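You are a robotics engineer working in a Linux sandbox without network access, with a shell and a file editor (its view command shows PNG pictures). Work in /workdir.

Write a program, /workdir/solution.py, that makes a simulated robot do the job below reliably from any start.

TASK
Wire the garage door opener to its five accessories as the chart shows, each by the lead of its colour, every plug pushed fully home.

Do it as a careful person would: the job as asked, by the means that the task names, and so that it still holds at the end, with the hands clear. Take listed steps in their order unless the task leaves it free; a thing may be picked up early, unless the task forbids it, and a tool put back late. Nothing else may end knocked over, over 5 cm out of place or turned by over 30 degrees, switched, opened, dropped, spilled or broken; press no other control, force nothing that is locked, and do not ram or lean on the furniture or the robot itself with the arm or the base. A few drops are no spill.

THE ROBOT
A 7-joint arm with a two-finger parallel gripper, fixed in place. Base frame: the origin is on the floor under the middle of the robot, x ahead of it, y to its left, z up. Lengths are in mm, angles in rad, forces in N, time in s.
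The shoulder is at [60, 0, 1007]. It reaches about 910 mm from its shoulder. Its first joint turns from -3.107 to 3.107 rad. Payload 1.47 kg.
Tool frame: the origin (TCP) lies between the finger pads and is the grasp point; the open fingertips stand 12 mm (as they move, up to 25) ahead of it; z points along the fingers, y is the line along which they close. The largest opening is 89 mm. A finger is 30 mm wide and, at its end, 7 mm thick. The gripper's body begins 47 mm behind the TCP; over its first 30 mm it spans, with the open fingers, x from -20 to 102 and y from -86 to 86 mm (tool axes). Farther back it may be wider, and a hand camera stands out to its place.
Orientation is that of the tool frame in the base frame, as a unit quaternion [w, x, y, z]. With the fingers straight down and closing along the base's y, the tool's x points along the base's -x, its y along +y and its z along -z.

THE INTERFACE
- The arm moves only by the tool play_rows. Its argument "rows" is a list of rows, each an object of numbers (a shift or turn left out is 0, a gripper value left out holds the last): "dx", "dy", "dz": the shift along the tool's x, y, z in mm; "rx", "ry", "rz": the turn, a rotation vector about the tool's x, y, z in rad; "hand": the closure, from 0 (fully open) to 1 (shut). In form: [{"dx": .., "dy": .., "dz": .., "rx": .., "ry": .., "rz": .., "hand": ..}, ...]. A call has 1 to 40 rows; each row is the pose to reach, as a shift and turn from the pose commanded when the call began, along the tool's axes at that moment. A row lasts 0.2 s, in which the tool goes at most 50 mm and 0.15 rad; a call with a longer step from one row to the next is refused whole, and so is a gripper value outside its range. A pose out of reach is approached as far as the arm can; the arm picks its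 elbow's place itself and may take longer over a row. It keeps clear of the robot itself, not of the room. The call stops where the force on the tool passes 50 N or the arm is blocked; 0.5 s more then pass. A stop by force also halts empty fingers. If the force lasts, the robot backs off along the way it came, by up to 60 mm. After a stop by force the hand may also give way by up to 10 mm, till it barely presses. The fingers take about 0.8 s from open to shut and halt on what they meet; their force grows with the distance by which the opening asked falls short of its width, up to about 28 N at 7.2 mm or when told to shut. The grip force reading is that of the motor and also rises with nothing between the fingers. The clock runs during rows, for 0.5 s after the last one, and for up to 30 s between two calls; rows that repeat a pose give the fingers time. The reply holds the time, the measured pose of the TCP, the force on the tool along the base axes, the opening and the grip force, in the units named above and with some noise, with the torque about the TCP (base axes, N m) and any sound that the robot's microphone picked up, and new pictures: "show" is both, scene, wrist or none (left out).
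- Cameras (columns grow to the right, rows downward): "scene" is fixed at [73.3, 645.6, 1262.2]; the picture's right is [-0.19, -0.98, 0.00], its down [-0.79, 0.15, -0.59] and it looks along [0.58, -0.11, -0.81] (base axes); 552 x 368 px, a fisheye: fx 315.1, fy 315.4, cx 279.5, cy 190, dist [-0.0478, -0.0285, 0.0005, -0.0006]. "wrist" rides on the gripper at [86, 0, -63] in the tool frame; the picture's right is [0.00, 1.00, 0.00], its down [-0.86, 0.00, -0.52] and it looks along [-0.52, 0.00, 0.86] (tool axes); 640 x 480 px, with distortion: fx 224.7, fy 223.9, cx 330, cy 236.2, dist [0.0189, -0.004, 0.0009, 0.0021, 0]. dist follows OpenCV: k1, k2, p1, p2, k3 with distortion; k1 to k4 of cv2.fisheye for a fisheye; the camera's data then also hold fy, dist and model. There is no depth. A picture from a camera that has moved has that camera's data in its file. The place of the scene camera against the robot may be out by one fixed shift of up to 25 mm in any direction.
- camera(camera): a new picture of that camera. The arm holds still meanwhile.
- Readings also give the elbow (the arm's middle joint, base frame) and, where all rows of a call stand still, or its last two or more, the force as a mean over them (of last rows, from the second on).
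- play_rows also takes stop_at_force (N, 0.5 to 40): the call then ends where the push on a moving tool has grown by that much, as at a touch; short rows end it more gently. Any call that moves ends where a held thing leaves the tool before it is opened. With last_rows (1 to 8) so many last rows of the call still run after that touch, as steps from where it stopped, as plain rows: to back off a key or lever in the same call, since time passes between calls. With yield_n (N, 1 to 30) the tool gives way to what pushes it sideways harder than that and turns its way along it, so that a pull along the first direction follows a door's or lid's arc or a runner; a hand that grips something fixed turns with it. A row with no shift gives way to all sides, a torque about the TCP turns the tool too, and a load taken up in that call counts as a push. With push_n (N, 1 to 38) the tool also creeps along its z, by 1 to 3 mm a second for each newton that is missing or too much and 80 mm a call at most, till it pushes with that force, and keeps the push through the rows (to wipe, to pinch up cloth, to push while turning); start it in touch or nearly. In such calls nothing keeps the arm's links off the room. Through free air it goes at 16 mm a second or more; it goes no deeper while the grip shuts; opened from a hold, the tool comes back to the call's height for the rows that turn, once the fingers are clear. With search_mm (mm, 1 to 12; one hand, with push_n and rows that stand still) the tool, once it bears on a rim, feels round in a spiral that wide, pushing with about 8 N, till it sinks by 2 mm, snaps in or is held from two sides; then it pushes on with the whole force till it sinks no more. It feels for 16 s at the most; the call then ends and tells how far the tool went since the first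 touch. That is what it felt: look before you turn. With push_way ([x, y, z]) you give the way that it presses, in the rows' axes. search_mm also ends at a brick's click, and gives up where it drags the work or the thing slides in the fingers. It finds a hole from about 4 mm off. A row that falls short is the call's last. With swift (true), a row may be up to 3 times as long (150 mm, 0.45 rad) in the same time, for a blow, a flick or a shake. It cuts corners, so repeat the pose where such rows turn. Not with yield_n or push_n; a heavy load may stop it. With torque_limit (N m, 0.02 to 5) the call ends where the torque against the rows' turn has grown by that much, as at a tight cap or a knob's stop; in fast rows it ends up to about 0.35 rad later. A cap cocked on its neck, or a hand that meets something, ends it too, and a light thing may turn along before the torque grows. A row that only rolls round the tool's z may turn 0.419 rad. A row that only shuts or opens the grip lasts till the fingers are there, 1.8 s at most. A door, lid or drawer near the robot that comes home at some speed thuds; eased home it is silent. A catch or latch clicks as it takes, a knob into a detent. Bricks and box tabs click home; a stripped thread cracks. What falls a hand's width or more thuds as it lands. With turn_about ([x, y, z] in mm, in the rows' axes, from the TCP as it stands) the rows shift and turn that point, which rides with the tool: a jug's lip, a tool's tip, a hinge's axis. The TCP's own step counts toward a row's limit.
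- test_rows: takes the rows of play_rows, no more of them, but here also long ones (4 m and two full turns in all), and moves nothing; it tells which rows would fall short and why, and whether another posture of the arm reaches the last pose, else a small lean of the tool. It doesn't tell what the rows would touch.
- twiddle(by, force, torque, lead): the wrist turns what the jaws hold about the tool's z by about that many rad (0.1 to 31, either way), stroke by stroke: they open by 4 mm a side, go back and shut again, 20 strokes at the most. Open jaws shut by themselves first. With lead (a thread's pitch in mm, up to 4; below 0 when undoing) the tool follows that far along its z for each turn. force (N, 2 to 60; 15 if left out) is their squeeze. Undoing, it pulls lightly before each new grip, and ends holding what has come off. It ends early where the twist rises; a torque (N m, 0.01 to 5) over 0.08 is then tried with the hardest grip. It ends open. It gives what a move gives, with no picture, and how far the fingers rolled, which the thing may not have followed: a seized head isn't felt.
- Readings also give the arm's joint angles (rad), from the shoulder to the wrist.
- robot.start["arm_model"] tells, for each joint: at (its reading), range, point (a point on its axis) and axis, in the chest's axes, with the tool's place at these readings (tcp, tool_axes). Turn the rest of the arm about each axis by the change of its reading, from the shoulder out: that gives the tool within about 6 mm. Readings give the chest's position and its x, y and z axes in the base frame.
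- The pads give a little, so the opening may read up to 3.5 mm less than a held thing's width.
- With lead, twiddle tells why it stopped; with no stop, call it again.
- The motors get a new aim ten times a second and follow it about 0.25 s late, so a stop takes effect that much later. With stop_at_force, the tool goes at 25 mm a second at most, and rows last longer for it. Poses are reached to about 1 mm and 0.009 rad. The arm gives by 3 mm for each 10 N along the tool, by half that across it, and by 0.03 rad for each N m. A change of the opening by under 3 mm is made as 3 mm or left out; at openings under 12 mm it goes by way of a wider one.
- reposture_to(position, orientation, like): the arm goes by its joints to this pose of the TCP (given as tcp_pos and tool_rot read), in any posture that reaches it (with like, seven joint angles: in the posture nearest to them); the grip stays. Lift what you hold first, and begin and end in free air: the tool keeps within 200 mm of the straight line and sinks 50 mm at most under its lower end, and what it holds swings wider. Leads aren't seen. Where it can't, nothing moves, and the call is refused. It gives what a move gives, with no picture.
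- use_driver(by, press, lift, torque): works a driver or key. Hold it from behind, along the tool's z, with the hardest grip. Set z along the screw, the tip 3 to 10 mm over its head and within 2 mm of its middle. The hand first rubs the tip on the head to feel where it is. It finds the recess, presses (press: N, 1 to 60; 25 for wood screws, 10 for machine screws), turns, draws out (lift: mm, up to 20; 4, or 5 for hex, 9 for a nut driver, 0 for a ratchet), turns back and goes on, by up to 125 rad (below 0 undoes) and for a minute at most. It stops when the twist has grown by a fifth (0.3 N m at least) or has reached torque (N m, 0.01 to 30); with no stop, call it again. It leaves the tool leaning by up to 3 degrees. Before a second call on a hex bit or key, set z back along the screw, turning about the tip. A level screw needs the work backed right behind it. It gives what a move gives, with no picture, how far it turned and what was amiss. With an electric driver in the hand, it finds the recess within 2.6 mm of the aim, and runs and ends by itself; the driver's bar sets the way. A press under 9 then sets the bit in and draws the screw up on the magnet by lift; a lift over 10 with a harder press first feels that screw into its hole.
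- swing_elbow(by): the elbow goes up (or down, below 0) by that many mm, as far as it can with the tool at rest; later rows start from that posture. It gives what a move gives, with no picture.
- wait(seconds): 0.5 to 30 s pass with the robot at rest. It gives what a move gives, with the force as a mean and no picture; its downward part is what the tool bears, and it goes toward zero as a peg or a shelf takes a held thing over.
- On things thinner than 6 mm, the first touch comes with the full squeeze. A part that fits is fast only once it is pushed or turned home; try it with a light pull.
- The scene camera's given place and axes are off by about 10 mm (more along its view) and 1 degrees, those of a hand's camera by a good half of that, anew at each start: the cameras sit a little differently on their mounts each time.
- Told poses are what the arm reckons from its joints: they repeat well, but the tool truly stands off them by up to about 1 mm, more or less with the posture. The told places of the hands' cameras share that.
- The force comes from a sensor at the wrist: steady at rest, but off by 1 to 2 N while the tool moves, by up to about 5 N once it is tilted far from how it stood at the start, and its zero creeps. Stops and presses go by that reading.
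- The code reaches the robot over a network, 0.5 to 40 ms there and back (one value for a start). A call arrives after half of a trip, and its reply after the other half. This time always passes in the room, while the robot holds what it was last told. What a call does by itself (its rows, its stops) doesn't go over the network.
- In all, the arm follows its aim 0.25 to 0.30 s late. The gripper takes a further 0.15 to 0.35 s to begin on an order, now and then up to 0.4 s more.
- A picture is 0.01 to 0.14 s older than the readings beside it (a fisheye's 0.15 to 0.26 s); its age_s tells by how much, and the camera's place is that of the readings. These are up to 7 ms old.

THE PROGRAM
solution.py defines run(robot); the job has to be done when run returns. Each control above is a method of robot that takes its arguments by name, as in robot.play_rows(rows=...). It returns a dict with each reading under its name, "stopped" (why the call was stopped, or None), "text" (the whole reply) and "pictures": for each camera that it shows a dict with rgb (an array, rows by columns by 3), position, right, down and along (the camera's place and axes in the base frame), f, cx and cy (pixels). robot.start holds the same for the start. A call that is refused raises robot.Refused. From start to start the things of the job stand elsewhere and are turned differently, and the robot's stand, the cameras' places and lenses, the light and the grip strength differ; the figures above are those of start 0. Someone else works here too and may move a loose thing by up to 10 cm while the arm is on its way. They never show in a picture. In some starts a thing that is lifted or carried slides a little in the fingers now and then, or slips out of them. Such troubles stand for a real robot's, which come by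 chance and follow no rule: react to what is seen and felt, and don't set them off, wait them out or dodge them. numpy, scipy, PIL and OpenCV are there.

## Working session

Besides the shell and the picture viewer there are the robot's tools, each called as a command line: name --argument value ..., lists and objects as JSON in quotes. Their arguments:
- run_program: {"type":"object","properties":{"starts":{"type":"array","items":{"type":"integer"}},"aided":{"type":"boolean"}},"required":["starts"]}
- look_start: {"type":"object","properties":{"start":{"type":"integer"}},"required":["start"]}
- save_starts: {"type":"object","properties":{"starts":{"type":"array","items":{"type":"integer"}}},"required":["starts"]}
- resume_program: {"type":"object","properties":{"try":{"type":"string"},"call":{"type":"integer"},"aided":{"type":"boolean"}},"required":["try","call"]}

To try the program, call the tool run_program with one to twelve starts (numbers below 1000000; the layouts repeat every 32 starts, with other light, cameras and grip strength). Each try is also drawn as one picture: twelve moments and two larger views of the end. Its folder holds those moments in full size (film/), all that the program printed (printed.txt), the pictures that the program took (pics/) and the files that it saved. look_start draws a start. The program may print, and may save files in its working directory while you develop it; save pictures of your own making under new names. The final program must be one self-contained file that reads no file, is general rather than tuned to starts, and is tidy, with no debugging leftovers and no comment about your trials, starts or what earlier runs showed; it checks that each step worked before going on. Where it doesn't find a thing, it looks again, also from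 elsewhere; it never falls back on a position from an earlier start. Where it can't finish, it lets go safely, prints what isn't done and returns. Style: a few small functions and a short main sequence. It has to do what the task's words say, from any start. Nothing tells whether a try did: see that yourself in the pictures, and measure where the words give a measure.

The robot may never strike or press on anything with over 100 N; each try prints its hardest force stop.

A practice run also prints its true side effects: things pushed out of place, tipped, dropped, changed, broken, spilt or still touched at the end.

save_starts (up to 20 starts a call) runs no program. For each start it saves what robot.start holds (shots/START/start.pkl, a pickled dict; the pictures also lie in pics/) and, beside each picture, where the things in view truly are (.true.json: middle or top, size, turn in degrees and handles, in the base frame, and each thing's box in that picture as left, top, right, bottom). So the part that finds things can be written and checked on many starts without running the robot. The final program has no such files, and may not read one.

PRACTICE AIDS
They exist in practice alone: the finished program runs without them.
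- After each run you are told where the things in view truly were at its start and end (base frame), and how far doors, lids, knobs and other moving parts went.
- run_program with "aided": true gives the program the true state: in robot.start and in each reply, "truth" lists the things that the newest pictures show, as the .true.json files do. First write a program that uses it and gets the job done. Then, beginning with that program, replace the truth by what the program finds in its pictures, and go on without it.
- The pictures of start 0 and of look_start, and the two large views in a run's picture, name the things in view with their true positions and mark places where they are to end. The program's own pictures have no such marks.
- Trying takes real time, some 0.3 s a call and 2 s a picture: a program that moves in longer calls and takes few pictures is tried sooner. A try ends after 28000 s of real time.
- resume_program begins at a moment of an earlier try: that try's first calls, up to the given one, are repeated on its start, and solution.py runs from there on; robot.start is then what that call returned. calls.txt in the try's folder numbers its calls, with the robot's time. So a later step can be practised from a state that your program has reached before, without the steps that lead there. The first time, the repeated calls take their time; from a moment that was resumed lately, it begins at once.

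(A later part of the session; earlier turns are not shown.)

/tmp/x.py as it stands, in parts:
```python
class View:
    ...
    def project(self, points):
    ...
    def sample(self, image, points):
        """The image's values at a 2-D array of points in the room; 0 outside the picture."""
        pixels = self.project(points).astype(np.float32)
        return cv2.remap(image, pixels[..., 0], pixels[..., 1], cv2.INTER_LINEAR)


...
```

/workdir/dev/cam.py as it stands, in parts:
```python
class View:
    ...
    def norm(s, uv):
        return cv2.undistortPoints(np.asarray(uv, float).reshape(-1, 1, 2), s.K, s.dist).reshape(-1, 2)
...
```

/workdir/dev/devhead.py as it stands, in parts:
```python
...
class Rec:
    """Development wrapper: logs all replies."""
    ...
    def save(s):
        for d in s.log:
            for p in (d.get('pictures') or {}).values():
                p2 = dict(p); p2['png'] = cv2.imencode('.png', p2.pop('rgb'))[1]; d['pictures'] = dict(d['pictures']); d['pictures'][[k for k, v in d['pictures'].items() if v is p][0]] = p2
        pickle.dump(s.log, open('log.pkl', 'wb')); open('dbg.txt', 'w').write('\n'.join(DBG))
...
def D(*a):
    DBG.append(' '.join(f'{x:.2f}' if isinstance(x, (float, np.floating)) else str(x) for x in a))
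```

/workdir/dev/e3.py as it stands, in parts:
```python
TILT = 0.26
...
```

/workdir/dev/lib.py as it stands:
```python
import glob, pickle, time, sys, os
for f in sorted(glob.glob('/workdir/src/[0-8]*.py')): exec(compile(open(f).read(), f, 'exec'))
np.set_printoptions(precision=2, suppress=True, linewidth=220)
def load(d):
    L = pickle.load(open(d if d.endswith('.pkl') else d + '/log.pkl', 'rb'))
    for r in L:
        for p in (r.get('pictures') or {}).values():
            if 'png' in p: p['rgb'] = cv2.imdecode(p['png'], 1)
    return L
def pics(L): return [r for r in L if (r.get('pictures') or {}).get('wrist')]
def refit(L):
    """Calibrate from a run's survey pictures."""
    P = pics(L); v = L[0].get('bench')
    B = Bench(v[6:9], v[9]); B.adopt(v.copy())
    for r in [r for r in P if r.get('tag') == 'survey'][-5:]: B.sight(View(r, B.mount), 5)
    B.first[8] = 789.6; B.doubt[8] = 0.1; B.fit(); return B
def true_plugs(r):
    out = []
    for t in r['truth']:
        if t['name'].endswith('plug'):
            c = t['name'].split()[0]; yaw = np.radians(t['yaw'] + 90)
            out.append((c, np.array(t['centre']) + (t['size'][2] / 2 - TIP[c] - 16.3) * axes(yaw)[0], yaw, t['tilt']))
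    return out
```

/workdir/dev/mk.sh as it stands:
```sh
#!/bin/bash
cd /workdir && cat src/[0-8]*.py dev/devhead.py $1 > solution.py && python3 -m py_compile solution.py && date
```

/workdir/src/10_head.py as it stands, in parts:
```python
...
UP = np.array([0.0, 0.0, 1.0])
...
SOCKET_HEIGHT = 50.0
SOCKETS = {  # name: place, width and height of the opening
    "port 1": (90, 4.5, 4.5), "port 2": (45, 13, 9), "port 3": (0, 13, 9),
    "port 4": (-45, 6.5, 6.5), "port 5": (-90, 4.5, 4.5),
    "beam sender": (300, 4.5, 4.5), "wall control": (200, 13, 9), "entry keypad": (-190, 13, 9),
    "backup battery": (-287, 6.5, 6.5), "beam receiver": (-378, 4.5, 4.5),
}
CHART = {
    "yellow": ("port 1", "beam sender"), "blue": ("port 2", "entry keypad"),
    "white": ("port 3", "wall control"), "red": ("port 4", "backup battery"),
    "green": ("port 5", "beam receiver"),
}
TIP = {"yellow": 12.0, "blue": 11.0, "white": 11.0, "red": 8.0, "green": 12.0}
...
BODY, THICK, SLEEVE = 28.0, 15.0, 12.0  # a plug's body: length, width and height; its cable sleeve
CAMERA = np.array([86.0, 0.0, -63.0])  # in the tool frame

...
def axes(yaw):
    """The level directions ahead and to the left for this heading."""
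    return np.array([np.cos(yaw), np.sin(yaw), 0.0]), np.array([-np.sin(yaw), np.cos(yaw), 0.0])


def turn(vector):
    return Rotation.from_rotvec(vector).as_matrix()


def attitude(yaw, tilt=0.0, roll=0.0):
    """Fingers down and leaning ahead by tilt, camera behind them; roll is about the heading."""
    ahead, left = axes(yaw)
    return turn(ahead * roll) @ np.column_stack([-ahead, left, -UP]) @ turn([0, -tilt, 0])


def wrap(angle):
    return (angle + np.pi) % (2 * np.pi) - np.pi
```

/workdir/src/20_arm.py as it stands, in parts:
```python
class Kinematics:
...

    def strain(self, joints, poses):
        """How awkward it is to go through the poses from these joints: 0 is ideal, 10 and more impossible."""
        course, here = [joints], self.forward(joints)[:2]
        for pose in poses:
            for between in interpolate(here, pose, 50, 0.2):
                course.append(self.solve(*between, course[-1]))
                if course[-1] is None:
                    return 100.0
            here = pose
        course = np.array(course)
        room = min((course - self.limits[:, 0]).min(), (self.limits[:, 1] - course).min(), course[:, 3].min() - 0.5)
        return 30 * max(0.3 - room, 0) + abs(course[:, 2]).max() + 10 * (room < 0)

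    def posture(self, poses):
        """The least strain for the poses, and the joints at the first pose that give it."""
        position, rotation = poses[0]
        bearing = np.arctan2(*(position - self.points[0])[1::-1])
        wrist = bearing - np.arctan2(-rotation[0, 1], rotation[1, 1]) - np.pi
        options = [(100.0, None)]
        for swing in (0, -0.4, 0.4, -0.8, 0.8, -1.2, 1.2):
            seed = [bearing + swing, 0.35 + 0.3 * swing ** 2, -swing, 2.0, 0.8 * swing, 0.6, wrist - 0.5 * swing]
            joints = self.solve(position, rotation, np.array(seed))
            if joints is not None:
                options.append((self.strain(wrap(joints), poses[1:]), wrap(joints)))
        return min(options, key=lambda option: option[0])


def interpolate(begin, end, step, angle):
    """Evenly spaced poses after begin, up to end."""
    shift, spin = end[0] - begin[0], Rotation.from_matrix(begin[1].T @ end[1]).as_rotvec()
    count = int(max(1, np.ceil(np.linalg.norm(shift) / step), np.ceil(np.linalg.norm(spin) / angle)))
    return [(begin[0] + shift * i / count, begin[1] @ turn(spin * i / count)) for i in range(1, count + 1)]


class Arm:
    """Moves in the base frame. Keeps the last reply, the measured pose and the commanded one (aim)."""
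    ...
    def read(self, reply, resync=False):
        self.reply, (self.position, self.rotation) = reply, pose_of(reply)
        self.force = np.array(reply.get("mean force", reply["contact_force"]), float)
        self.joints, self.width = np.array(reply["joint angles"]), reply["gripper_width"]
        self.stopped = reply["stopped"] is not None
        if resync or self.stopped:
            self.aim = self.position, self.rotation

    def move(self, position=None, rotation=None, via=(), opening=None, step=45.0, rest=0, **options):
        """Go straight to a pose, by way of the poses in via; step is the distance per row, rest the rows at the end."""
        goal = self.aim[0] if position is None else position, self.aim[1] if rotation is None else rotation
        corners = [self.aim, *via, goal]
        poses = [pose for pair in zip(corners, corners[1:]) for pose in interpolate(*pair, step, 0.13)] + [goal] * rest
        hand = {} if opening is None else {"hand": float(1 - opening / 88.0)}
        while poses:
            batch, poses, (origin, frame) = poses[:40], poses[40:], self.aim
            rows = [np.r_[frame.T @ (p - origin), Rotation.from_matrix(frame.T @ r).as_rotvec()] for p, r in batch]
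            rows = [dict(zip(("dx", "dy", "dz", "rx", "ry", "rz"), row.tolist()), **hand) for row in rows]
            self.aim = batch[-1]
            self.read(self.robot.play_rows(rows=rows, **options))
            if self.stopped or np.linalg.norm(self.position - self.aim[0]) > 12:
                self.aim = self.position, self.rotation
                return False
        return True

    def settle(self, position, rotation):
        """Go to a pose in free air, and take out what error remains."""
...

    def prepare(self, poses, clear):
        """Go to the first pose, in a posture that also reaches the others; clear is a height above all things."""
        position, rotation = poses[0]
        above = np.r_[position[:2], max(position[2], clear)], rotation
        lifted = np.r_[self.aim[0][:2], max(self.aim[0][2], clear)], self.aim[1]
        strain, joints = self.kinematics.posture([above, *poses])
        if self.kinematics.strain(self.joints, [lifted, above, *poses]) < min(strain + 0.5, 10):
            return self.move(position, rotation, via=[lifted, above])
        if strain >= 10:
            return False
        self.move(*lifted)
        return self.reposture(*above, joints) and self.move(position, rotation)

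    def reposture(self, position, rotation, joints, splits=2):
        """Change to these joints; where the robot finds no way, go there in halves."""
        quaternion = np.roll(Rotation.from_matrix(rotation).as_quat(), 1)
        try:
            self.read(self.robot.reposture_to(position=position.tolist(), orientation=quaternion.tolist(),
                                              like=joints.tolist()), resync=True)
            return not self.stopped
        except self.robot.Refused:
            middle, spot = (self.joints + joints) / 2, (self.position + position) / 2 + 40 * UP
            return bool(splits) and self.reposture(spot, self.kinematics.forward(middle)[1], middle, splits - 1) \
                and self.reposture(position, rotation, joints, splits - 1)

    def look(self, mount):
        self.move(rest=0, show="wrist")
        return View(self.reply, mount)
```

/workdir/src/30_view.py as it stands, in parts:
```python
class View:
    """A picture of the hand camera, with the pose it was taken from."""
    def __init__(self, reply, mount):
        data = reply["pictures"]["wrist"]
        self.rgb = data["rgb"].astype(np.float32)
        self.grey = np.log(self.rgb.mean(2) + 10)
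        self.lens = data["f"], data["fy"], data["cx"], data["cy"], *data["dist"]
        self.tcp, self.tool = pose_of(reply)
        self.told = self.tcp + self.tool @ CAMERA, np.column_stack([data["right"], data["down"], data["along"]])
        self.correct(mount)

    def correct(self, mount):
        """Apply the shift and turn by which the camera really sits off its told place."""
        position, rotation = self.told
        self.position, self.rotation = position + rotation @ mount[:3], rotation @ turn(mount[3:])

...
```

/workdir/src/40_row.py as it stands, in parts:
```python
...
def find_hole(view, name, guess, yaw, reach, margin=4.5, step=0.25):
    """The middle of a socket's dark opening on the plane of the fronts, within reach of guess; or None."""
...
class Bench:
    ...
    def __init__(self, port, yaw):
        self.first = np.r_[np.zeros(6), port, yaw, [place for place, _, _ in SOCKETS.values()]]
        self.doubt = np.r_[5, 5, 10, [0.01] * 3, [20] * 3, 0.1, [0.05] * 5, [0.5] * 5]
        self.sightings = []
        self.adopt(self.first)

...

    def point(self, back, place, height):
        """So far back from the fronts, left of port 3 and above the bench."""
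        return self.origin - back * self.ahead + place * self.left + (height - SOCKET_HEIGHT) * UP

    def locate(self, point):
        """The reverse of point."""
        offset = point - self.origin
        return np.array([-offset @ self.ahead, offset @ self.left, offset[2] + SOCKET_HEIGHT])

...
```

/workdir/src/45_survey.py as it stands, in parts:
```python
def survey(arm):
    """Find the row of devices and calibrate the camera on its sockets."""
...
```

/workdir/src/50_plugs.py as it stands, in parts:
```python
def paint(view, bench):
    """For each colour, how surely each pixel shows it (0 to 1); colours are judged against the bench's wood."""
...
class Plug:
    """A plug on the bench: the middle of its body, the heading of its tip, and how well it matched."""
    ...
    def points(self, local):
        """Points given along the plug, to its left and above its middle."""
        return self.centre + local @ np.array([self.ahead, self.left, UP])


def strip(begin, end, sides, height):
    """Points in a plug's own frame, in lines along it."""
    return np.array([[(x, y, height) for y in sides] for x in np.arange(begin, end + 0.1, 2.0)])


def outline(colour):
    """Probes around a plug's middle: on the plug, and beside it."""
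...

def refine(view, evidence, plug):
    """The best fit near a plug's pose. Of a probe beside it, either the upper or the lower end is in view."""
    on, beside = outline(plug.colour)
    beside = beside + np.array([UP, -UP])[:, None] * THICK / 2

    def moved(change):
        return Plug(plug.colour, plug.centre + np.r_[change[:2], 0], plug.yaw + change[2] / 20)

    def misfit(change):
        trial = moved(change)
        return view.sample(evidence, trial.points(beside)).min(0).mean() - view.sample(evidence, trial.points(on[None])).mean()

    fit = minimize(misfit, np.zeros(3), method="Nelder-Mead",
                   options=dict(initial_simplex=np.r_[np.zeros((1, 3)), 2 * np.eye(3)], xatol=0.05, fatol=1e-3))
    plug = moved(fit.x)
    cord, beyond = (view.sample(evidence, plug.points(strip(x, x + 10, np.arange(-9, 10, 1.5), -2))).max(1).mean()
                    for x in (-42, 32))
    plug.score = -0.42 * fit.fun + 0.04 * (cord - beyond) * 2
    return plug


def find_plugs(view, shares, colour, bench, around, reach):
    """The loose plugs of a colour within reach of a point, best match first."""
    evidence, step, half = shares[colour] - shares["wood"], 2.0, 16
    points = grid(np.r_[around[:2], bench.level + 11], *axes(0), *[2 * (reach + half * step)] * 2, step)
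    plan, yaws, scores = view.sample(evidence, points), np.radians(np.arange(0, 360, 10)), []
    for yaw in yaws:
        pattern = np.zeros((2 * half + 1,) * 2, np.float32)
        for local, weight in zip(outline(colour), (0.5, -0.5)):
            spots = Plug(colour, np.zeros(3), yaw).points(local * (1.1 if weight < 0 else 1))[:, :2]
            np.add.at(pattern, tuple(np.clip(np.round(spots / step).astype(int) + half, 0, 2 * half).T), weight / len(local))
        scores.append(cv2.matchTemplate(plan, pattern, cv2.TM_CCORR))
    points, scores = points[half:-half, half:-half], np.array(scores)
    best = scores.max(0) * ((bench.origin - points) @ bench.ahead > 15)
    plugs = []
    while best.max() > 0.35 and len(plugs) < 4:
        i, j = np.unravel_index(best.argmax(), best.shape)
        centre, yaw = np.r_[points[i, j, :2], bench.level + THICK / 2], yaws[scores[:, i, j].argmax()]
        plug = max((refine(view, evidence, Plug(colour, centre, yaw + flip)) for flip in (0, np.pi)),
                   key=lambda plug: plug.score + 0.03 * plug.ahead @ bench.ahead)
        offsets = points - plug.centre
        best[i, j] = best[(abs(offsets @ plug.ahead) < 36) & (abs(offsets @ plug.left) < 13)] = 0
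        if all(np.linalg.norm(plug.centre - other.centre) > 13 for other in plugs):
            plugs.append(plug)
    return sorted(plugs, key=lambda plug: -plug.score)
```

```bash
cd /workdir; python3 - <<'E'
s=open('/workdir/src/50_plugs.py').read()
a=s.index("def refine"); b=s.index("def find_plugs")
s=s[:a]+'''def refine(view, own, evidence, plug):
    """The best fit near a plug's pose. Of a probe beside it, either the upper or the lower end is in view."""
    on, beside = outline(plug.colour)
    beside = beside + np.array([UP, -UP])[:, None] * THICK / 2

    def moved(change):
        return Plug(plug.colour, plug.centre + np.r_[change[:2], 0], plug.yaw + change[2] / 20)

    def misfit(change):
        trial = moved(change)
        spill = view.sample(own, trial.points(beside)).min(0).mean()
        return 1.5 * spill - view.sample(evidence, trial.points(on[None])).mean()

    fit = minimize(misfit, np.zeros(3), method="Nelder-Mead",
                   options=dict(initial_simplex=np.r_[np.zeros((1, 3)), 2 * np.eye(3)], xatol=0.05, fatol=1e-3))
    plug = moved(fit.x)
    cord, beyond = (view.sample(own, plug.points(strip(x, x + 10, np.arange(-9, 10, 1.5), -2))).max(1).mean()
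                    for x in (-42, 32))
    plug.score = -0.8 * fit.fun + 0.2 * (cord - beyond)
    return plug


'''+s[b:]
s=s.replace("refine(view, evidence, Plug","refine(view, shares[colour], evidence, Plug")
open('/workdir/src/50_plugs.py','w').write(s)
E
python3 dev/ev.py 'runs/007*' | tail -30
```

```text
ODD runs/007_start33 33 ['over', 'red'] [-0.08  2.79 -0.97  0.98]
ODD runs/007_start33 43 ['over', 'blue'] [-0.89  2.64  2.49  0.88]
EXTRA runs/007_start33 55 ['close', 'white'] [106.93  80.69   7.5 ] 0.98
ODD runs/007_start37 33 ['over', 'blue'] [0.74 2.45 0.95 0.97]
EXTRA runs/007_start40 29 ['over', 'red'] [160.56 -25.14   7.5 ] 0.47
ODD runs/007_start40 39 ['over', 'blue'] [-0.22  1.87  2.82  0.63]
ODD runs/007_start40 43 ['close', 'blue'] [-1.34  0.95 -2.96  0.47]
ODD runs/007_start41 45 ['over', 'blue'] [-0.95 -2.72 -2.65  0.91]
0.0704463799794515
over yellow 16 [-0.06 -0.03  1.21  0.96] [0.71 0.64 1.7  0.06] 0.79
over blue 16 [-0.03  0.41  0.2   0.93] [0.67 1.33 1.37 0.08] 0.63
over white 16 [0.6  0.49 0.6  0.97] [0.88 0.7  1.42 0.02] 0.91
over red 16 [ 0.42  0.09 -0.25  0.98] [0.62 1.01 1.01 0.01] 0.96
over green 16 [-0.09  0.13 -0.4   0.93] [0.46 0.89 0.79 0.06] 0.77
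close yellow 16 [-0.43  0.32  0.15  1.  ] [0.57 0.64 1.34 0.01] 0.97
close blue 16 [-1.11  0.33  0.26  0.96] [0.51 0.59 1.32 0.13] 0.47
close white 16 [ 0.42  0.34 -0.55  0.97] [0.64 0.79 0.8  0.04] 0.81
close red 16 [-0.82  0.21 -0.2   1.  ] [0.55 0.78 1.42 0.  ] 1.0
close green 16 [-0.85  0.4  -0.07  0.98] [0.62 0.63 0.98 0.01] 0.96
```

```bash
cd /workdir; python3 - <<'E'
s=open('src/20_arm.py').read()
a=s.index("    def prepare(self"); b=s.index("    def reposture(self")
s=s[:a]+'''    def prepare(self, poses, clear):
        """Go to the first pose, in a posture that also reaches the others; clear is a height above all things."""
        (position, rotation), here = poses[0], self.aim
        lifted, above = (np.r_[p[:2], max(p[2], clear)] for p in (here[0], position))
        high = self.kinematics.nearer(np.r_[above[:2], max(above[2], clear + 110)], 520)
        strain, joints = self.kinematics.posture([(high, rotation), (above, rotation), *poses])
        via = [(lifted, here[1]), (above, rotation)]
        if self.kinematics.strain(self.joints, [*via, *poses]) < min(strain + 0.5, 10):
            return self.move(position, rotation, via=via)
        if strain >= 10:
            return False
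        self.move(self.kinematics.nearer(np.r_[lifted[:2], high[2]], 520), via=via[:1])
        return self.reposture(high, rotation, joints) and self.move(position, rotation, via=via[1:])

'''+s[b:]
s=s.replace('''    def strain(self''','''    def nearer(self, position, radius):
        """The position, drawn in to this distance from the arm's upright axis."""
        outward = (position - self.points[0]) * [1, 1, 0]
        return position - outward * max(0, 1 - radius / np.linalg.norm(outward))

    def strain(self''')
s=s.replace("poses = [pose for pair in zip(corners, corners[1:]) for pose in interpolate(*pair, step, 0.13)] + [goal] * rest",
"poses = [pose for pair in zip(corners, corners[1:]) for pose in interpolate(*pair, step, 0.13)] + [goal] * rest")
s=s.replace('''        self.stopped = reply["stopped"] is not None
''','''        self.stopped, self.heard = reply["stopped"] is not None, str(reply.get("heard", ""))
''')
s=s.replace("options = [(100.0, None)]","options = [(100.0, None)]")
open('src/20_arm.py','w').write(s)
s=open('src/40_row.py').read()
s=s.replace("    def point(self",'''    def feel(self, level):
        """Take the bench's height from a touch, which tells it better than the pictures do."""
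        self.first[8], self.doubt[8], self.felt = level + SOCKET_HEIGHT, 0.05, True
        self.fit()

    def point(self''').replace("self.sightings = []\n        self.adopt","self.sightings, self.felt = [], False\n        self.adopt")
open('src/40_row.py','w').write(s)
s=open('src/10_head.py').read()
s=s.replace('CAMERA = np','''TILT = 0.26  # the fingers lean toward the plug's tip, which keeps the hand off the devices
OPENING = 24.0  # narrow, so that no cable gets in beside a plug
GRIP_BACK = 12.0  # from the middle of a plug's body to the TCP
CLEAR = 150.0  # a height for the TCP above all cables and devices
CAMERA = np''')
open('src/10_head.py','w').write(s)
s=open('src/30_view.py').read()
s=s.replace("        self.correct(mount)\n","        self.correct(mount)\n",1)
open('src/30_view.py','w').write(s)
E
cat > src/60_grasp.py <<'E'


def hand_corners(opening):
    """The corners of the fingertips and of the gripper's body, in the tool frame."""
    return (np.array([(x, y, 24.5) for x in (-15, 15) for y in (-opening / 2 - 7, opening / 2 + 7)]),
            np.array([(x, y, -47) for x in (-20, 102) for y in (-86, 86)]))


def finger_drop(rotation):
    """How far the fingertips stand below the TCP."""
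    return -(hand_corners(OPENING)[0] @ rotation[2]).min()


def grip_pose(plug, tilt=TILT, roll=0.0):
    """The pose that holds a lying plug by its sides, with the fingertips just off the bench."""
    rotation = attitude(plug.yaw, tilt, roll)
    height = finger_drop(rotation) + 1 - THICK / 2
    return plug.centre - GRIP_BACK * plug.ahead + height * turn(plug.ahead * roll) @ UP / np.cos(roll), rotation


def clears_devices(bench, position, rotation):
    fingers, body = (bench.locate(position + corners @ rotation.T)[:, 0] for corners in hand_corners(OPENING))
    return fingers.min() > 12 and body.min() > 8


def clutter(sights, plug, position, rotation):
    """How much cable is in the fingers' way down to this pose. A spot counts if it is not bare in any picture."""
    down, across, sides = np.arange(-30, 25, 3.0), np.arange(-17, 18, 2.0), np.arange(-21, 22, 2.0)
    local = np.stack(np.meshgrid(across, sides, down, indexing="ij"), -1).reshape(1, -1, 3)
    points, between = position + local @ rotation.T, abs(local[..., 1]) < OPENING / 2
    taken = [1 - view.sample(shares["wood"], points) - between * view.sample(shares[plug.colour], points)
             for view, shares in sights]
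    return (np.min(taken, 0) > 0.5).reshape(-1, len(down)).any(1).sum() * 4.0


def choose_entry(sights, bench, plug, position, rotation):
    """The shift from the grip to the nearest place where the fingers can come down beside other cables."""
    shifts = [x * plug.ahead + y * plug.left for x in range(-80, 61, 10) for y in (0, -25, 25, -40, 40, -55, 55)]
    shifts = [shift for shift in shifts if clears_devices(bench, position + shift, rotation)]

    def cost(shift):
        return (max(clutter(sights, plug, position + shift, rotation) - 12, 0) + 0.3 * np.linalg.norm(shift)
                + 15 * (abs(shift @ plug.left) > 1) + 10 * shift.any())
    return min(shifts, key=cost)


def touch_down(arm, bench, position):
    """Come down at a grip's position till the fingertips touch; returns the height of what they touched."""
    axis = arm.aim[1][:, 2]
    if arm.move(position + 8 * UP, via=[(position - 65 * axis, arm.aim[1])], step=10, stop_at_force=6):
        arm.move(position - 6 * UP, step=1.5, stop_at_force=3)
    touched = arm.position[2] - finger_drop(arm.rotation)
    arm.settle(np.r_[position[:2], arm.position[2] + 1], arm.aim[1])
    return touched


def take(arm, bench, plug, position, entry):
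    """Grip a plug, pushing cables aside on the way from the entry. Returns its middle in the tool frame, if that is sure."""
    if abs(entry @ plug.left) > 1:
        arm.move(position + entry + (THICK + 1) * UP, via=[(position + entry - 65 * arm.aim[1][:, 2], arm.aim[1])],
                 step=10, stop_at_force=6)
        arm.move(position + (THICK + 1) * UP, step=5, stop_at_force=6)
        arm.move(position, step=3, stop_at_force=4)
    else:
        touched = touch_down(arm, bench, position + entry)
        D('  touched', touched, touched - bench.level)  #D
        if entry.any():
            arm.move(np.r_[position[:2], arm.aim[0][2]], step=5, stop_at_force=6)
        elif not bench.felt or touched < bench.level - 0.5:
            bench.feel(touched)
    TAG('grip', plug.colour)  #D
    arm.move(opening=0, rest=1, show="wrist")
    D('  width', arm.width, arm.reply['gripper_force'])  #D
    if entry.any() or touched > bench.level + 1.3 or abs(arm.width - THICK) > 1.2:
        return None
    return arm.rotation.T @ (np.r_[plug.centre[:2], touched + THICK / 2] - arm.position) * [1, 0, 1]


def let_go(arm):
    arm.move(opening=OPENING, rest=1)
    arm.move(arm.aim[0] - 65 * arm.aim[1][:, 2], step=20)
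E
cat > src/70_insert.py <<'E'


def socket_pose(bench, socket, held, rotation, gap):
    """The pose that holds a plug in line with a socket, its body this far from the front."""
    return socket - (gap + BODY / 2) * bench.ahead - rotation @ held, rotation


def carry_route(bench, socket, held, grip, rotation, height):
    """From the grip over all cables to where the socket shows beyond the plug."""
    standoff = socket_pose(bench, socket, held, rotation, 42)[0]
    top = bench.level + height - (rotation @ held)[2]
    lifted = np.r_[grip[0][:2], top] - max(0, 75 - bench.locate(grip[0])[0]) * bench.ahead
    return [(lifted, grip[1]), (np.r_[standoff[:2], top], rotation), (standoff, rotation)]


def insert(arm, bench, name, colour, held, rotation):
    """From the standoff, push the held plug into a socket till it snaps home."""
    socket = bench.sockets[name]
    TAG('standoff', colour, name)  #D
    hole = find_hole(arm.look(bench.mount), name, socket, bench.yaw, 3)
    D('  hole', None if hole is None else bench.locate(hole) - bench.locate(socket), 'w', arm.width, 'F', arm.force, TRUE(arm, held, colour))  #D
    if hole is not None:
        socket = socket + (hole - socket) @ bench.left * bench.left
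    arm.settle(*socket_pose(bench, socket, held, rotation, TIP[colour] + 3))
    tare, frame = arm.force, np.array([bench.ahead, bench.left, UP])

    def state():
        gap = (socket - arm.position - arm.rotation @ held) @ bench.ahead - BODY / 2
        return gap, frame @ (tare - arm.force)

    arm.move(arm.aim[0] + 8 * bench.ahead, step=2, rest=2)
    gap, push = state()
    D('  first', gap, push)  #D
    if gap > TIP[colour] - 2 and push[0] > 6:
        arm.move(arm.aim[0] - 3.5 * bench.ahead, rest=1)
        arm.move(rest=2, push_n=10, search_mm=5, push_way=(rotation.T @ bench.ahead).tolist())
        arm.aim = arm.position, arm.rotation
        gap, push = state()
        D('  searched', gap, push, arm.reply['text'][:0], frame @ (arm.position + arm.rotation @ held - socket))  #D
    snapped = False
    prof = []  #D
    while not snapped and push[0] < 38 and gap > -5 and not arm.stopped:
        ease = (push[1] * bench.left + push[2] * UP) / 10
        arm.move(arm.aim[0] + 2.5 * bench.ahead - ease, step=1.3, rest=2)
        (gap, push), snapped = state(), "snap" in arm.heard
        prof.append(f'{gap:.1f}:{push[0]:.0f},{push[1]:.0f},{push[2]:.0f}')  #D
    D('  push', ' '.join(prof), 'SNAP' if snapped else 'no snap', frame @ (arm.position + arm.rotation @ held - socket))  #D
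    if snapped:
        arm.move(arm.aim[0] + 1.5 * bench.ahead, rest=2)
        D('  more', *state())  #D
    arm.move(arm.aim[0] - frame.T @ (state()[1] / [3.2, 10, 10]), step=3, rest=2)
    D('  eased', *state())  #D
    return snapped
E
cat > src/80_main.py <<'E'


def overview(arm, bench, colour, count):
    """Look down on the bench till count loose plugs of a colour are seen. Returns the last sight and the plugs."""
    middle = np.mean([SOCKETS[name][0] for name in CHART[colour]])
    for back, side in ((60, 0), (170, 0), (100, 170), (100, -170), (60, 0)):
        position = arm.kinematics.nearer(bench.point(back, middle + side, 220), 600)
        arm.prepare([(position, attitude(bench.yaw, -0.15))], bench.level + CLEAR)
        TAG('over', colour)  #D
        view = arm.look(bench.mount)
        shares = paint(view, bench)
        plugs = find_plugs(view, shares, colour, bench, bench.point(back + 60, middle + side, 0), 260)
        plugs = [plug for plug in plugs if plug.score > 0.5][:count]
        if len(plugs) == count:
            break
    return (view, shares), plugs


def choose_end(sight, bench, plugs, names, wanted):
    """Pair the left plug with the left socket, and pick the pair that disturbs the other plug least."""
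    left = sum(plug.left for plug in plugs)
    pairs = list(zip(sorted(plugs, key=lambda plug: plug.centre @ left), sorted(names, key=lambda name: SOCKETS[name][0])))

    def cost(pair):
        plug, name = pair
        covered = sum(max(0, 50 - abs((other.centre - bench.sockets[name]) @ bench.left)) for other in plugs if other is not plug)
        return (np.linalg.norm(plug.centre - bench.sockets[name]) + 8 * covered
                + 300 * (clutter([sight], plug, *grip_pose(plug)) > 30) + 1e4 * (name not in wanted))
    return min(pairs, key=cost)


def plan(arm, bench, plug, name, height):
    """Go above a plug in a posture for the whole move. Returns the grip's tilt and roll, and whether the socket is in reach."""
    def ready(grip, after):
        above = grip[0] + 100 * UP - max(0, 60 - bench.locate(grip[0])[0]) * bench.ahead, grip[1]
        return clears_devices(bench, *grip) and arm.prepare([above, grip, *after], bench.level + CLEAR)

    for tilt in (TILT, 0.4):
        grip, rotation = grip_pose(plug, tilt), attitude(bench.yaw, tilt)
        held = grip[1].T @ (plug.centre - grip[0])
        route = carry_route(bench, bench.sockets[name], held, grip, rotation, height)
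        if ready(grip, [*route, socket_pose(bench, bench.sockets[name], held, rotation, 0)]):
            return tilt, 0.0, True
    for roll in np.array([0, 0.3, 0.6]) * np.sign(wrap(plug.yaw - bench.yaw)) * 1:
        if ready(grip_pose(plug, TILT, roll), []):
            return TILT, roll, False
    return None


def connect(arm, bench, colour, free, wanted, height):
    """One attempt to bring a loose plug home in one of the wanted sockets; returns that socket's name or None."""
    sight, plugs = overview(arm, bench, colour, len(free))
    if not plugs:
        return None
    plug, name = choose_end(sight, bench, plugs, free, wanted)
    D('==', colour, name, 'call', CALL(), [(bench.locate(p.centre)[:2].round(), round(np.degrees(wrap(p.yaw - bench.yaw))), round(float(p.score), 2)) for p in plugs], 'chose', plugs.index(plug))  #D
    way = plan(arm, bench, plug, name, height)
    D('  way', way, arm.joints)  #D
    if way is None:
        return None
    tilt, roll, direct = way
    TAG('close', colour)  #D
    view = arm.look(bench.mount)
    shares = paint(view, bench)
    seen = [near for near in find_plugs(view, shares, colour, bench, plug.centre, 12) if near.score > 0.4]
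    if not seen or abs(wrap(seen[0].yaw - plug.yaw)) > 0.3:
        D('  not there')  #D
        return None
    plug = seen[0]
    grip = grip_pose(plug, tilt, roll)
    entry = choose_entry([sight, (view, shares)], bench, plug, *grip)
    D('  clutter', clutter([sight, (view, shares)], plug, *grip), 'entry', entry @ plug.ahead, entry @ plug.left, clutter([sight, (view, shares)], plug, grip[0] + entry, grip[1]), 'score', plug.score)  #D
    arm.move(grip[0] + entry - 90 * grip[1][:, 2], grip[1], opening=OPENING)
    held = take(arm, bench, plug, grip[0], entry)
    grip = arm.aim
    if held is not None and direct:
        rotation = attitude(bench.yaw, tilt)
        *via, standoff = carry_route(bench, bench.sockets[name], held, grip, rotation, height)
        if arm.move(*standoff, via=via, step=15, stop_at_force=8) and arm.width > THICK - 3:
            if insert(arm, bench, name, colour, held, rotation):
                let_go(arm)
                return name
            arm.move(*standoff, step=10, stop_at_force=30)
        D('  putting back', arm.reply['stopped'], arm.width)  #D
        arm.move(*grip, via=[(np.r_[arm.aim[0][:2], via[0][0][2]], arm.aim[1]), via[0]], step=15, stop_at_force=8)
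    elif arm.width > 3:
        spot = Plug(colour, plug.centre + entry, plug.yaw)
        if not entry.any():
            away = max(25, 80 - bench.locate(plug.centre)[0])
            spot = Plug(colour, plug.centre - away * bench.ahead, plug.yaw + np.clip(wrap(bench.yaw - plug.yaw), -0.7, 0.7))
        position, rotation = grip_pose(spot, tilt, roll)
        arm.move(np.r_[position[:2], grip[0][2]], rotation, step=5, stop_at_force=8)
        D('  dragged', arm.reply['stopped'])  #D
    let_go(arm)
    return None


def wire(arm, bench):
    free = {colour: list(names) for colour, names in CHART.items()}
    for colour, wanted in ORDER:
        for attempt in range(6):
            todo = [name for name in free[colour] if name in wanted]
            if not todo:
                break
            name = connect(arm, bench, colour, free[colour], todo, 75 if len(free[colour]) == 2 else 110)
            if name:
                free[colour].remove(name)
    return free


ORDER = [("green", ["beam receiver"]), *[(colour, CHART[colour]) for colour in ("red", "blue", "white", "yellow", "green")]]


def main(robot):
    arm = Arm(robot)
    TAG('survey')  #D
    bench = survey(arm)
    BENCH(bench)  #D
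    arm.move(opening=OPENING)
    free = wire(arm, bench)
    TAG('final')  #D
    for place in (220, -10, -260):
        arm.prepare([(arm.kinematics.nearer(bench.point(60, place, 200), 620), attitude(bench.yaw, 0))], bench.level + CLEAR)
        arm.look(bench.mount)
    print("not done:", free)
E
python3 - <<'E'
s=open('/workdir/src/40_row.py').read()
s=s.replace('''        offset = point - self.origin
        return np.array([-offset @ self.ahead, offset @ self.left, offset[2] + SOCKET_HEIGHT])''','''        return (point - self.origin + SOCKET_HEIGHT * UP) @ np.array([-self.ahead, self.left, UP]).T''')
open('/workdir/src/40_row.py','w').write(s)
E
cat > dev/run.py <<'E'
RB = None
def TAG(*a): RB.tag = ' '.join(a)
def CALL(): return RB.n
def BENCH(b):
    RB.log[0]['bench'] = b.values.copy(); RB.bench = b
    D('bench', b.mount[:3], b.origin, np.degrees(b.yaw), len(b.sightings))
def TRUE(arm, held, colour):
    if not RB.truth: return ''
    P = [(np.array(t['centre']) + (t['size'][2] / 2 - TIP[colour] - 17.0) * axes(np.radians(t['yaw'] + 90))[0], t['yaw'], t['tilt']) for t in RB.truth if t['name'] == colour + ' plug']
    if not P: return ''
    c = arm.position + arm.rotation @ held; p = min(P, key=lambda p: np.linalg.norm(p[0] - c)); b = RB.bench
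    return 'true', (np.array([b.ahead, b.left, UP]) @ (p[0] - c)).round(1), round(np.degrees(wrap(np.radians(p[1] + 90) - b.yaw))), p[2]
def run(robot):
    global RB
    RB = Rec(robot)
    try: main(RB)
    finally: RB.save()
E
bash dev/mk.sh dev/run.py; cat > dev/t.py <<'E'
exec(open('/workdir/dev/lib.py').read())
for d in sorted(glob.glob('runs/007*')):
    L=load(d); B=refit(L); out=[]
    for r in pics(L):
        tag=r.get('tag','').split()
        if not tag or tag[0] not in('over','close'): continue
        c=tag[1]; v=View(r,B.mount); sh=paint(v,B)
        if tag[0]=='over': S=(v,sh); continue
        F=find_plugs(v,sh,c,B,v.tcp+13*v.tool[:,2]/0.26*[1,1,0],12)
        if not F: continue
        p=F[0]; g=grip_pose(p); t0=time.time(); e=choose_entry([S,(v,sh)],B,p,*g) if clears_devices(B,*g) else np.zeros(3)
        out.append(f"{c[0]}{clutter([S],p,*g):.0f}/{clutter([S,(v,sh)],p,*g):.0f}"+(f"({e@p.ahead:.0f},{e@p.left:.0f}:{clutter([S,(v,sh)],p,g[0]+e,g[1]):.0f})#{r['call']}" if e.any() else '')+('' if clears_devices(B,*g) else '!'))
    print(d[-2:],*out,round(time.time()-t0,2))
E
python3 dev/t.py
```

```text
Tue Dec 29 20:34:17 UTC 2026
33 g0/0 g0/0 r44/0 r304/0 b552/196(50,-0:0)#47 b1052/204(60,-0:0)#49 w40/0 y0/0 y260/0 0.08
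34 g4/0 g444/0 r60/8 r0/0 b364/152(-0,40:0)#39 b864/172(-10,-40:0)#43 w16/0 w280/0 y484/0 y360/0 0.08
36 g288/0 g40/0 r204/20 r0/0 b888/244(60,0:0)#43 b796/340(60,-0:0)#45 w0/0 w0/0 y220/0 y328/0 0.07
37 g312/0 g40/0 r132/0 r16/0 b556/160(30,0:72)#37 b1180/204(-40,25:0)#41 w312/0 w0/0 y476/0 y360/0 0.05
38 g0/0 g484/16 r0/0 r220/0 b1444/248(-40,-25:8)#43 b536/228(60,-0:0)#45 w4/0 w288/64(-10,-0:0)#51 y264/0 y340/0 0.07
39 g16/0 g16/0 r0/0 r100/0 b424/156(50,-0:0)#47 b956/220(60,0:0)#51 w0/0 w140/0 y0/0 y168/0 0.08
40 g88/0 g16/0 r360/0! r316/0 b472/216(40,40:0)#41 b748/452(-0,-40:0)#43 w0/0 w128/8 y84/0 y336/0 0.09
41 g0/0 g16/0 r0/0 r164/0 b976/144(-30,-25:8)#49 b400/176(0,-40:0)#51 w96/0 w368/0 y368/112(-20,0:28)#61 y1316/88(10,-0:0)#63 0.08
```

```bash
cd /workdir; python3 - <<'E'
s=open('src/60_grasp.py').read()
a=s.index("def clutter"); b=s.index("def touch_down")
s=s[:a]+'''def obstacles(view, shares, plug):
    """Where a picture shows cables other than the plug's own, and where it shows its own cable."""
    box = np.array([(x, y, z) for x in (-BODY, BODY) for y in (-10, 10) for z in (-8, 9)])
    outside = np.ones_like(view.grey)
    cv2.fillConvexPoly(outside, cv2.convexHull(view.project(plug.points(box)).round().astype(np.int32)), 0)
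    masks = {colour: shares[colour] * (outside if colour in ("white", plug.colour) else 1) for colour in CHART}
    own = masks.pop(plug.colour)
    return view, sum(masks.values()), own


def clutter(sights, position, rotation):
    """The area of cable in the fingers' way down to this pose. A spot counts if all pictures show cable there."""
    down, across, sides = np.arange(-30, 25, 3.0), np.arange(-17, 18, 2.0), np.arange(-21, 22, 2.0)
    local = np.stack(np.meshgrid(across, sides, down, indexing="ij"), -1).reshape(1, -1, 3)
    points, under = position + local @ rotation.T, abs(local[..., 1]) > OPENING / 2 - 2
    taken = [view.sample(others, points) + under * view.sample(own, points) for view, others, own in sights]
    return (np.min(taken, 0) > 0.5).reshape(-1, len(down)).any(1).sum() * 4.0


def choose_entry(sights, bench, plug, position, rotation):
    """The shift from the grip to the nearest place where the fingers can come down beside other cables."""
    sights = [obstacles(*sight, plug) for sight in sights]
    shifts = [x * plug.ahead + y * plug.left for x in range(-80, 61, 10) for y in (0, -25, 25, -40, 40, -55, 55)]
    shifts = [shift for shift in shifts if not shift.any() or clears_devices(bench, position + shift, rotation)]

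    def cost(shift):
        return (max(clutter(sights, position + shift, rotation) - 12, 0) + 0.3 * np.linalg.norm(shift)
                + 15 * (abs(shift @ plug.left) > 1) + 10 * shift.any())
    return min(shifts, key=cost)


'''+s[b:]
open('src/60_grasp.py','w').write(s)
s=open('src/80_main.py').read()
s=s.replace("clutter([sight], plug, *grip_pose(plug)) > 30","clutter([obstacles(*sight, plug)], *grip_pose(plug)) > 150")
s=s.replace("clutter([sight, (view, shares)], plug, *grip)","clutter([obstacles(*s, plug) for s in (sight, (view, shares))], *grip)").replace("clutter([sight, (view, shares)], plug, grip[0] + entry, grip[1])","clutter([obstacles(*s, plug) for s in (sight, (view, shares))], grip[0] + entry, grip[1])")
open('src/80_main.py','w').write(s)
s=open('dev/t.py').read()
s=s.replace("p=F[0];","p=F[0]; O=[obstacles(*S,p),obstacles(v,sh,p)];").replace("clutter([S],p,*g)","clutter(O[:1],*g)").replace("clutter([S,(v,sh)],p,","clutter(O,")
open('dev/t.py','w').write(s)
E
python3 dev/t.py
```

```text
33 g0/0 g0/0 r0/0 r64/0 b24/0 b24/0 w0/0 y0/0 y148/0 0.07
34 g0/0 g240/0 r0/0 r0/0 b4/0 b16/0 w0/0 w60/0 y208/0 y20/0 0.08
36 g24/0 g0/0 r0/0 r0/0 b392/24 b564/92(30,-0:4)#45 w0/0 w0/0 y0/0 y0/0 0.06
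37 g40/0 g0/0 r60/0 r16/0 b4/0 b88/0 w60/0 w0/0 y136/0 y0/0 0.05
38 g0/0 g344/16 r0/0 r16/0 b504/0 b24/0 w0/0 w0/0 y24/0 y0/0 0.07
39 g0/0 g0/0 r0/0 r16/0 b12/0 b40/0 w0/0 w32/0 y0/0 y80/0 0.08
40 g16/0 g0/0 r60/0! r136/0 b32/12 b368/272(20,-25:0)#43 w0/0 w48/0 y0/0 y16/0 0.08
41 g0/0 g0/0 r0/0 r32/0 b36/0 b16/0 w28/0 w116/0 y216/96(-20,0:12)#61 y968/80(10,-0:0)#63 0.08
```

```bash
cd /workdir; python3 - <<'E'
s=open('src/80_main.py').read()
s=s.replace('''        return (np.linalg.norm(plug.centre - bench.sockets[name]) + 8 * covered
                + 300 * (clutter([obstacles(*sight, plug)], *grip_pose(plug)) > 150) + 1e4 * (name not in wanted))''','''        return np.linalg.norm(plug.centre - bench.sockets[name]) + 8 * covered + 1e4 * (name not in wanted)''')
s=s.replace("choose_end(sight, bench","choose_end(bench")
open('src/80_main.py','w').write(s)
E
bash dev/mk.sh dev/run.py
```

```text
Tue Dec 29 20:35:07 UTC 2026
```

run_program --starts '[33,36,37,40]' --aided true

```text
start 33: the program ran to its end; ended at 715 s after 382 calls; force stops 0; side effects: none; picture: runs/008_start33/film.png
truly, at the start (base frame, mm): yellow lead middle [-1.0, 563.0, 743.0]; yellow plug middle [97.0, 605.0, 747.0], turned -53.0 degrees; yellow plug middle [66.0, 647.0, 747.0], turned -53.0 degrees; blue lead middle [226.0, 324.0, 743.0]; blue plug middle [296.0, 406.0, 748.0], turned -54.0 degrees; blue plug middle [326.0, 363.0, 747.0], turned -55.0 degrees; white lead middle [200.0, 360.0, 744.0]; white plug middle [258.0, 452.0, 747.0], turned -17.0 degrees; white plug middle [208.0, 467.0, 747.0], turned -17.0 degrees; red lead middle [386.0, 185.0, 744.0]; red plug middle [395.0, 290.0, 747.0], turned -18.0 degrees; red plug middle [445.0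, 274.0, 747.0], turned -18.0 degrees; green lead middle [434.0, 146.0, 744.0]; green plug middle [498.0, 234.0, 748.0], turned -48.0 degrees; green plug middle [529.0, 193.0, 747.0], turned -50.0 degrees
truly, at the end (base frame, mm): yellow lead middle [128.0, 546.0, 767.0]; yellow plug middle [270.0, 539.0, 790.0], turned -45.0 degrees; yellow plug middle [121.0, 687.0, 790.0], turned -45.0 degrees; blue lead middle [199.0, 564.0, 787.0]; blue plug middle [301.0, 507.0, 790.0], turned -46.0 degrees; blue plug middle [159.0, 490.0, 751.0], turned -174.0 degrees; white lead middle [195.0, 478.0, 761.0]; white plug middle [333.0, 475.0, 790.0], turned -45.0 degrees; white plug middle [190.0, 614.0, 789.0], turned -43.0 degrees; red lead middle [391.0, 289.0, 768.0]; red plug middle [364.0, 441.0, 790.0], turned -42.0 degrees; red plug middle [534.0, 271.0, 790.0], turned -49.0 degrees; green lead middle [484.0, 173.0, 760.0]; green plug middle [536.0, 236.0, 752.0], turned -67.0 degrees; green plug middle [601.0, 208.0, 790.0], turned -45.0 degrees
not done: {'yellow': [], 'blue': ['entry keypad'], 'white': [], 'red': [], 'green': ['port 5']}

start 36: the program ran to its end; ended at 577 s after 290 calls; force stops 0; side effects: none; picture: runs/008_start36/film.png
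truly, at the start (base frame, mm): yellow lead middle [29.0, 643.0, 743.0]; yellow plug middle [132.0, 671.0, 747.0], turned -61.0 degrees; yellow plug middle [107.0, 716.0, 747.0], turned -61.0 degrees; blue lead middle [176.0, 380.0, 743.0]; blue plug middle [221.0, 477.0, 747.0], turned -38.0 degrees; blue plug middle [262.0, 445.0, 747.0], turned -38.0 degrees; white lead middle [142.0, 506.0, 743.0]; white plug middle [215.0, 584.0, 747.0], turned -29.0 degrees; white plug middle [170.0, 609.0, 747.0], turned -29.0 degrees; red lead middle [297.0, 384.0, 743.0]; red plug middle [377.0, 453.0, 747.0], turned -63.0 degrees; red plug middle [400.0, 406.0, 747.0], turned -64.0 degrees; green lead middle [381.0, 260.0, 743.0]; green plug middle [449.0, 343.0, 747.0], turned -53.0 degrees; green plug middle [480.0, 302.0, 747.0], turned -53.0 degrees
truly, at the end (base frame, mm): yellow lead middle [127.0, 616.0, 769.0]; yellow plug middle [270.0, 609.0, 790.0], turned -44.0 degrees; yellow plug middle [121.0, 758.0, 790.0], turned -45.0 degrees; blue lead middle [192.0, 495.0, 753.0]; blue plug middle [301.0, 577.0, 790.0], turned -45.0 degrees; blue plug middle [278.0, 449.0, 747.0], turned -92.0 degrees; white lead middle [194.0, 548.0, 767.0]; white plug middle [333.0, 546.0, 790.0], turned -45.0 degrees; white plug middle [192.0, 687.0, 790.0], turned -45.0 degrees; red lead middle [386.0, 365.0, 767.0]; red plug middle [364.0, 512.0, 790.0], turned -44.0 degrees; red plug middle [535.0, 342.0, 790.0], turned -46.0 degrees; green lead middle [446.0, 329.0, 763.0]; green plug middle [397.0, 482.0, 790.0], turned -45.0 degrees; green plug middle [601.0, 279.0, 790.0], turned -46.0 degrees
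not done: {'yellow': [], 'blue': ['entry keypad'], 'white': [], 'red': [], 'green': []}

start 37: the program ran to its end; ended at 893 s after 458 calls; force stops 0; side effects: none; picture: runs/008_start37/film.png
truly, at the start (base frame, mm): yellow lead middle [433.0, 566.0, 743.0]; yellow plug middle [508.0, 488.0, 747.0], turned -123.0 degrees; yellow plug middle [536.0, 532.0, 747.0], turned -123.0 degrees; blue lead middle [429.0, 195.0, 744.0]; blue plug middle [519.0, 253.0, 747.0], turned -72.0 degrees; blue plug middle [535.0, 204.0, 747.0], turned -72.0 degrees; white lead middle [416.0, 330.0, 743.0]; white plug middle [520.0, 305.0, 747.0], turned -89.0 degrees; white plug middle [519.0, 357.0, 747.0], turned -89.0 degrees; red lead middle [402.0, 154.0, 743.0]; red plug middle [512.0, 152.0, 748.0], turned -97.0 degrees; red plug middle [491.0, 108.0, 747.0], turned -103.0 degrees; green lead middle [430.0, 43.0, 743.0]; green plug middle [534.0, 15.0, 747.0], turned -119.0 degrees; green plug middle [508.0, -31.0, 747.0], turned -119.0 degrees
truly, at the end (base frame, mm): yellow lead middle [477.0, 447.0, 766.0]; yellow plug middle [572.0, 340.0, 790.0], turned -90.0 degrees; blue lead middle [468.0, 257.0, 760.0]; blue plug middle [571.0, 294.0, 790.0], turned -89.0 degrees; blue plug middle [551.0, 148.0, 750.0], turned -130.0 degrees; white lead middle [477.0, 349.0, 762.0]; white plug middle [571.0, 250.0, 790.0], turned -90.0 degrees; red lead middle [484.0, 88.0, 761.0]; red plug middle [569.0, 205.0, 790.0], turned -91.0 degrees; red plug middle [569.0, -37.0, 790.0], turned -91.0 degrees; green lead middle [500.0, 17.0, 761.0]; green plug middle [572.0, 160.0, 790.0], turned -90.0 degrees; green plug middle [572.0, -128.0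, 790.0], turned -91.0 degrees
not done: {'yellow': [], 'blue': ['entry keypad'], 'white': [], 'red': [], 'green': []}

start 40: the program ran to its end; ended at 864 s after 437 calls; force stops 0; side effects: none; picture: runs/008_start40/film.png
truly, at the start (base frame, mm): yellow lead middle [370.0, 461.0, 742.0]; yellow plug middle [478.0, 466.0, 747.0], turned -73.0 degrees; yellow plug middle [463.0, 516.0, 747.0], turned -73.0 degrees; blue lead middle [401.0, 241.0, 743.0]; blue plug middle [505.0, 216.0, 747.0], turned -118.0 degrees; blue plug middle [481.0, 170.0, 747.0], turned -118.0 degrees; white lead middle [482.0, 351.0, 743.0]; white plug middle [569.0, 290.0, 747.0], turned -111.0 degrees; white plug middle [588.0, 338.0, 747.0], turned -111.0 degrees; red lead middle [482.0, 216.0, 750.0]; red plug middle [583.0, 176.0, 747.0], turned -125.0 degrees; red plug middle [553.0, 134.0, 747.0], turned -125.0 degrees; green lead middle [428.0, -47.0, 743.0]; green plug middle [535.0, -53.0, 747.0], turned -107.0 degrees; green plug middle [520.0, -102.0, 747.0], turned -107.0 degrees
truly, at the end (base frame, mm): yellow lead middle [464.0, 330.0, 753.0]; yellow plug middle [622.0, 290.0, 790.0], turned -90.0 degrees; yellow plug middle [408.0, 490.0, 747.0], turned 13.0 degrees; blue lead middle [533.0, 128.0, 762.0]; blue plug middle [622.0, 245.0, 790.0], turned -90.0 degrees; blue plug middle [621.0, 10.0, 790.0], turned -90.0 degrees; white lead middle [526.0, 301.0, 763.0]; white plug middle [621.0, 200.0, 790.0], turned -90.0 degrees; white plug middle [622.0, 400.0, 790.0], turned -90.0 degrees; red lead middle [577.0, 58.0, 780.0]; red plug middle [618.0, 154.0, 790.0], turned -89.0 degrees; red plug middle [619.0, -86.0, 790.0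], turned 88.0 degrees; green lead middle [544.0, -34.0, 771.0]; green plug middle [622.0, 110.0, 790.0], turned -90.0 degrees; green plug middle [622.0, -178.0, 790.0], turned -91.0 degrees
not done: {'yellow': ['beam sender'], 'blue': [], 'white': [], 'red': [], 'green': []}
```

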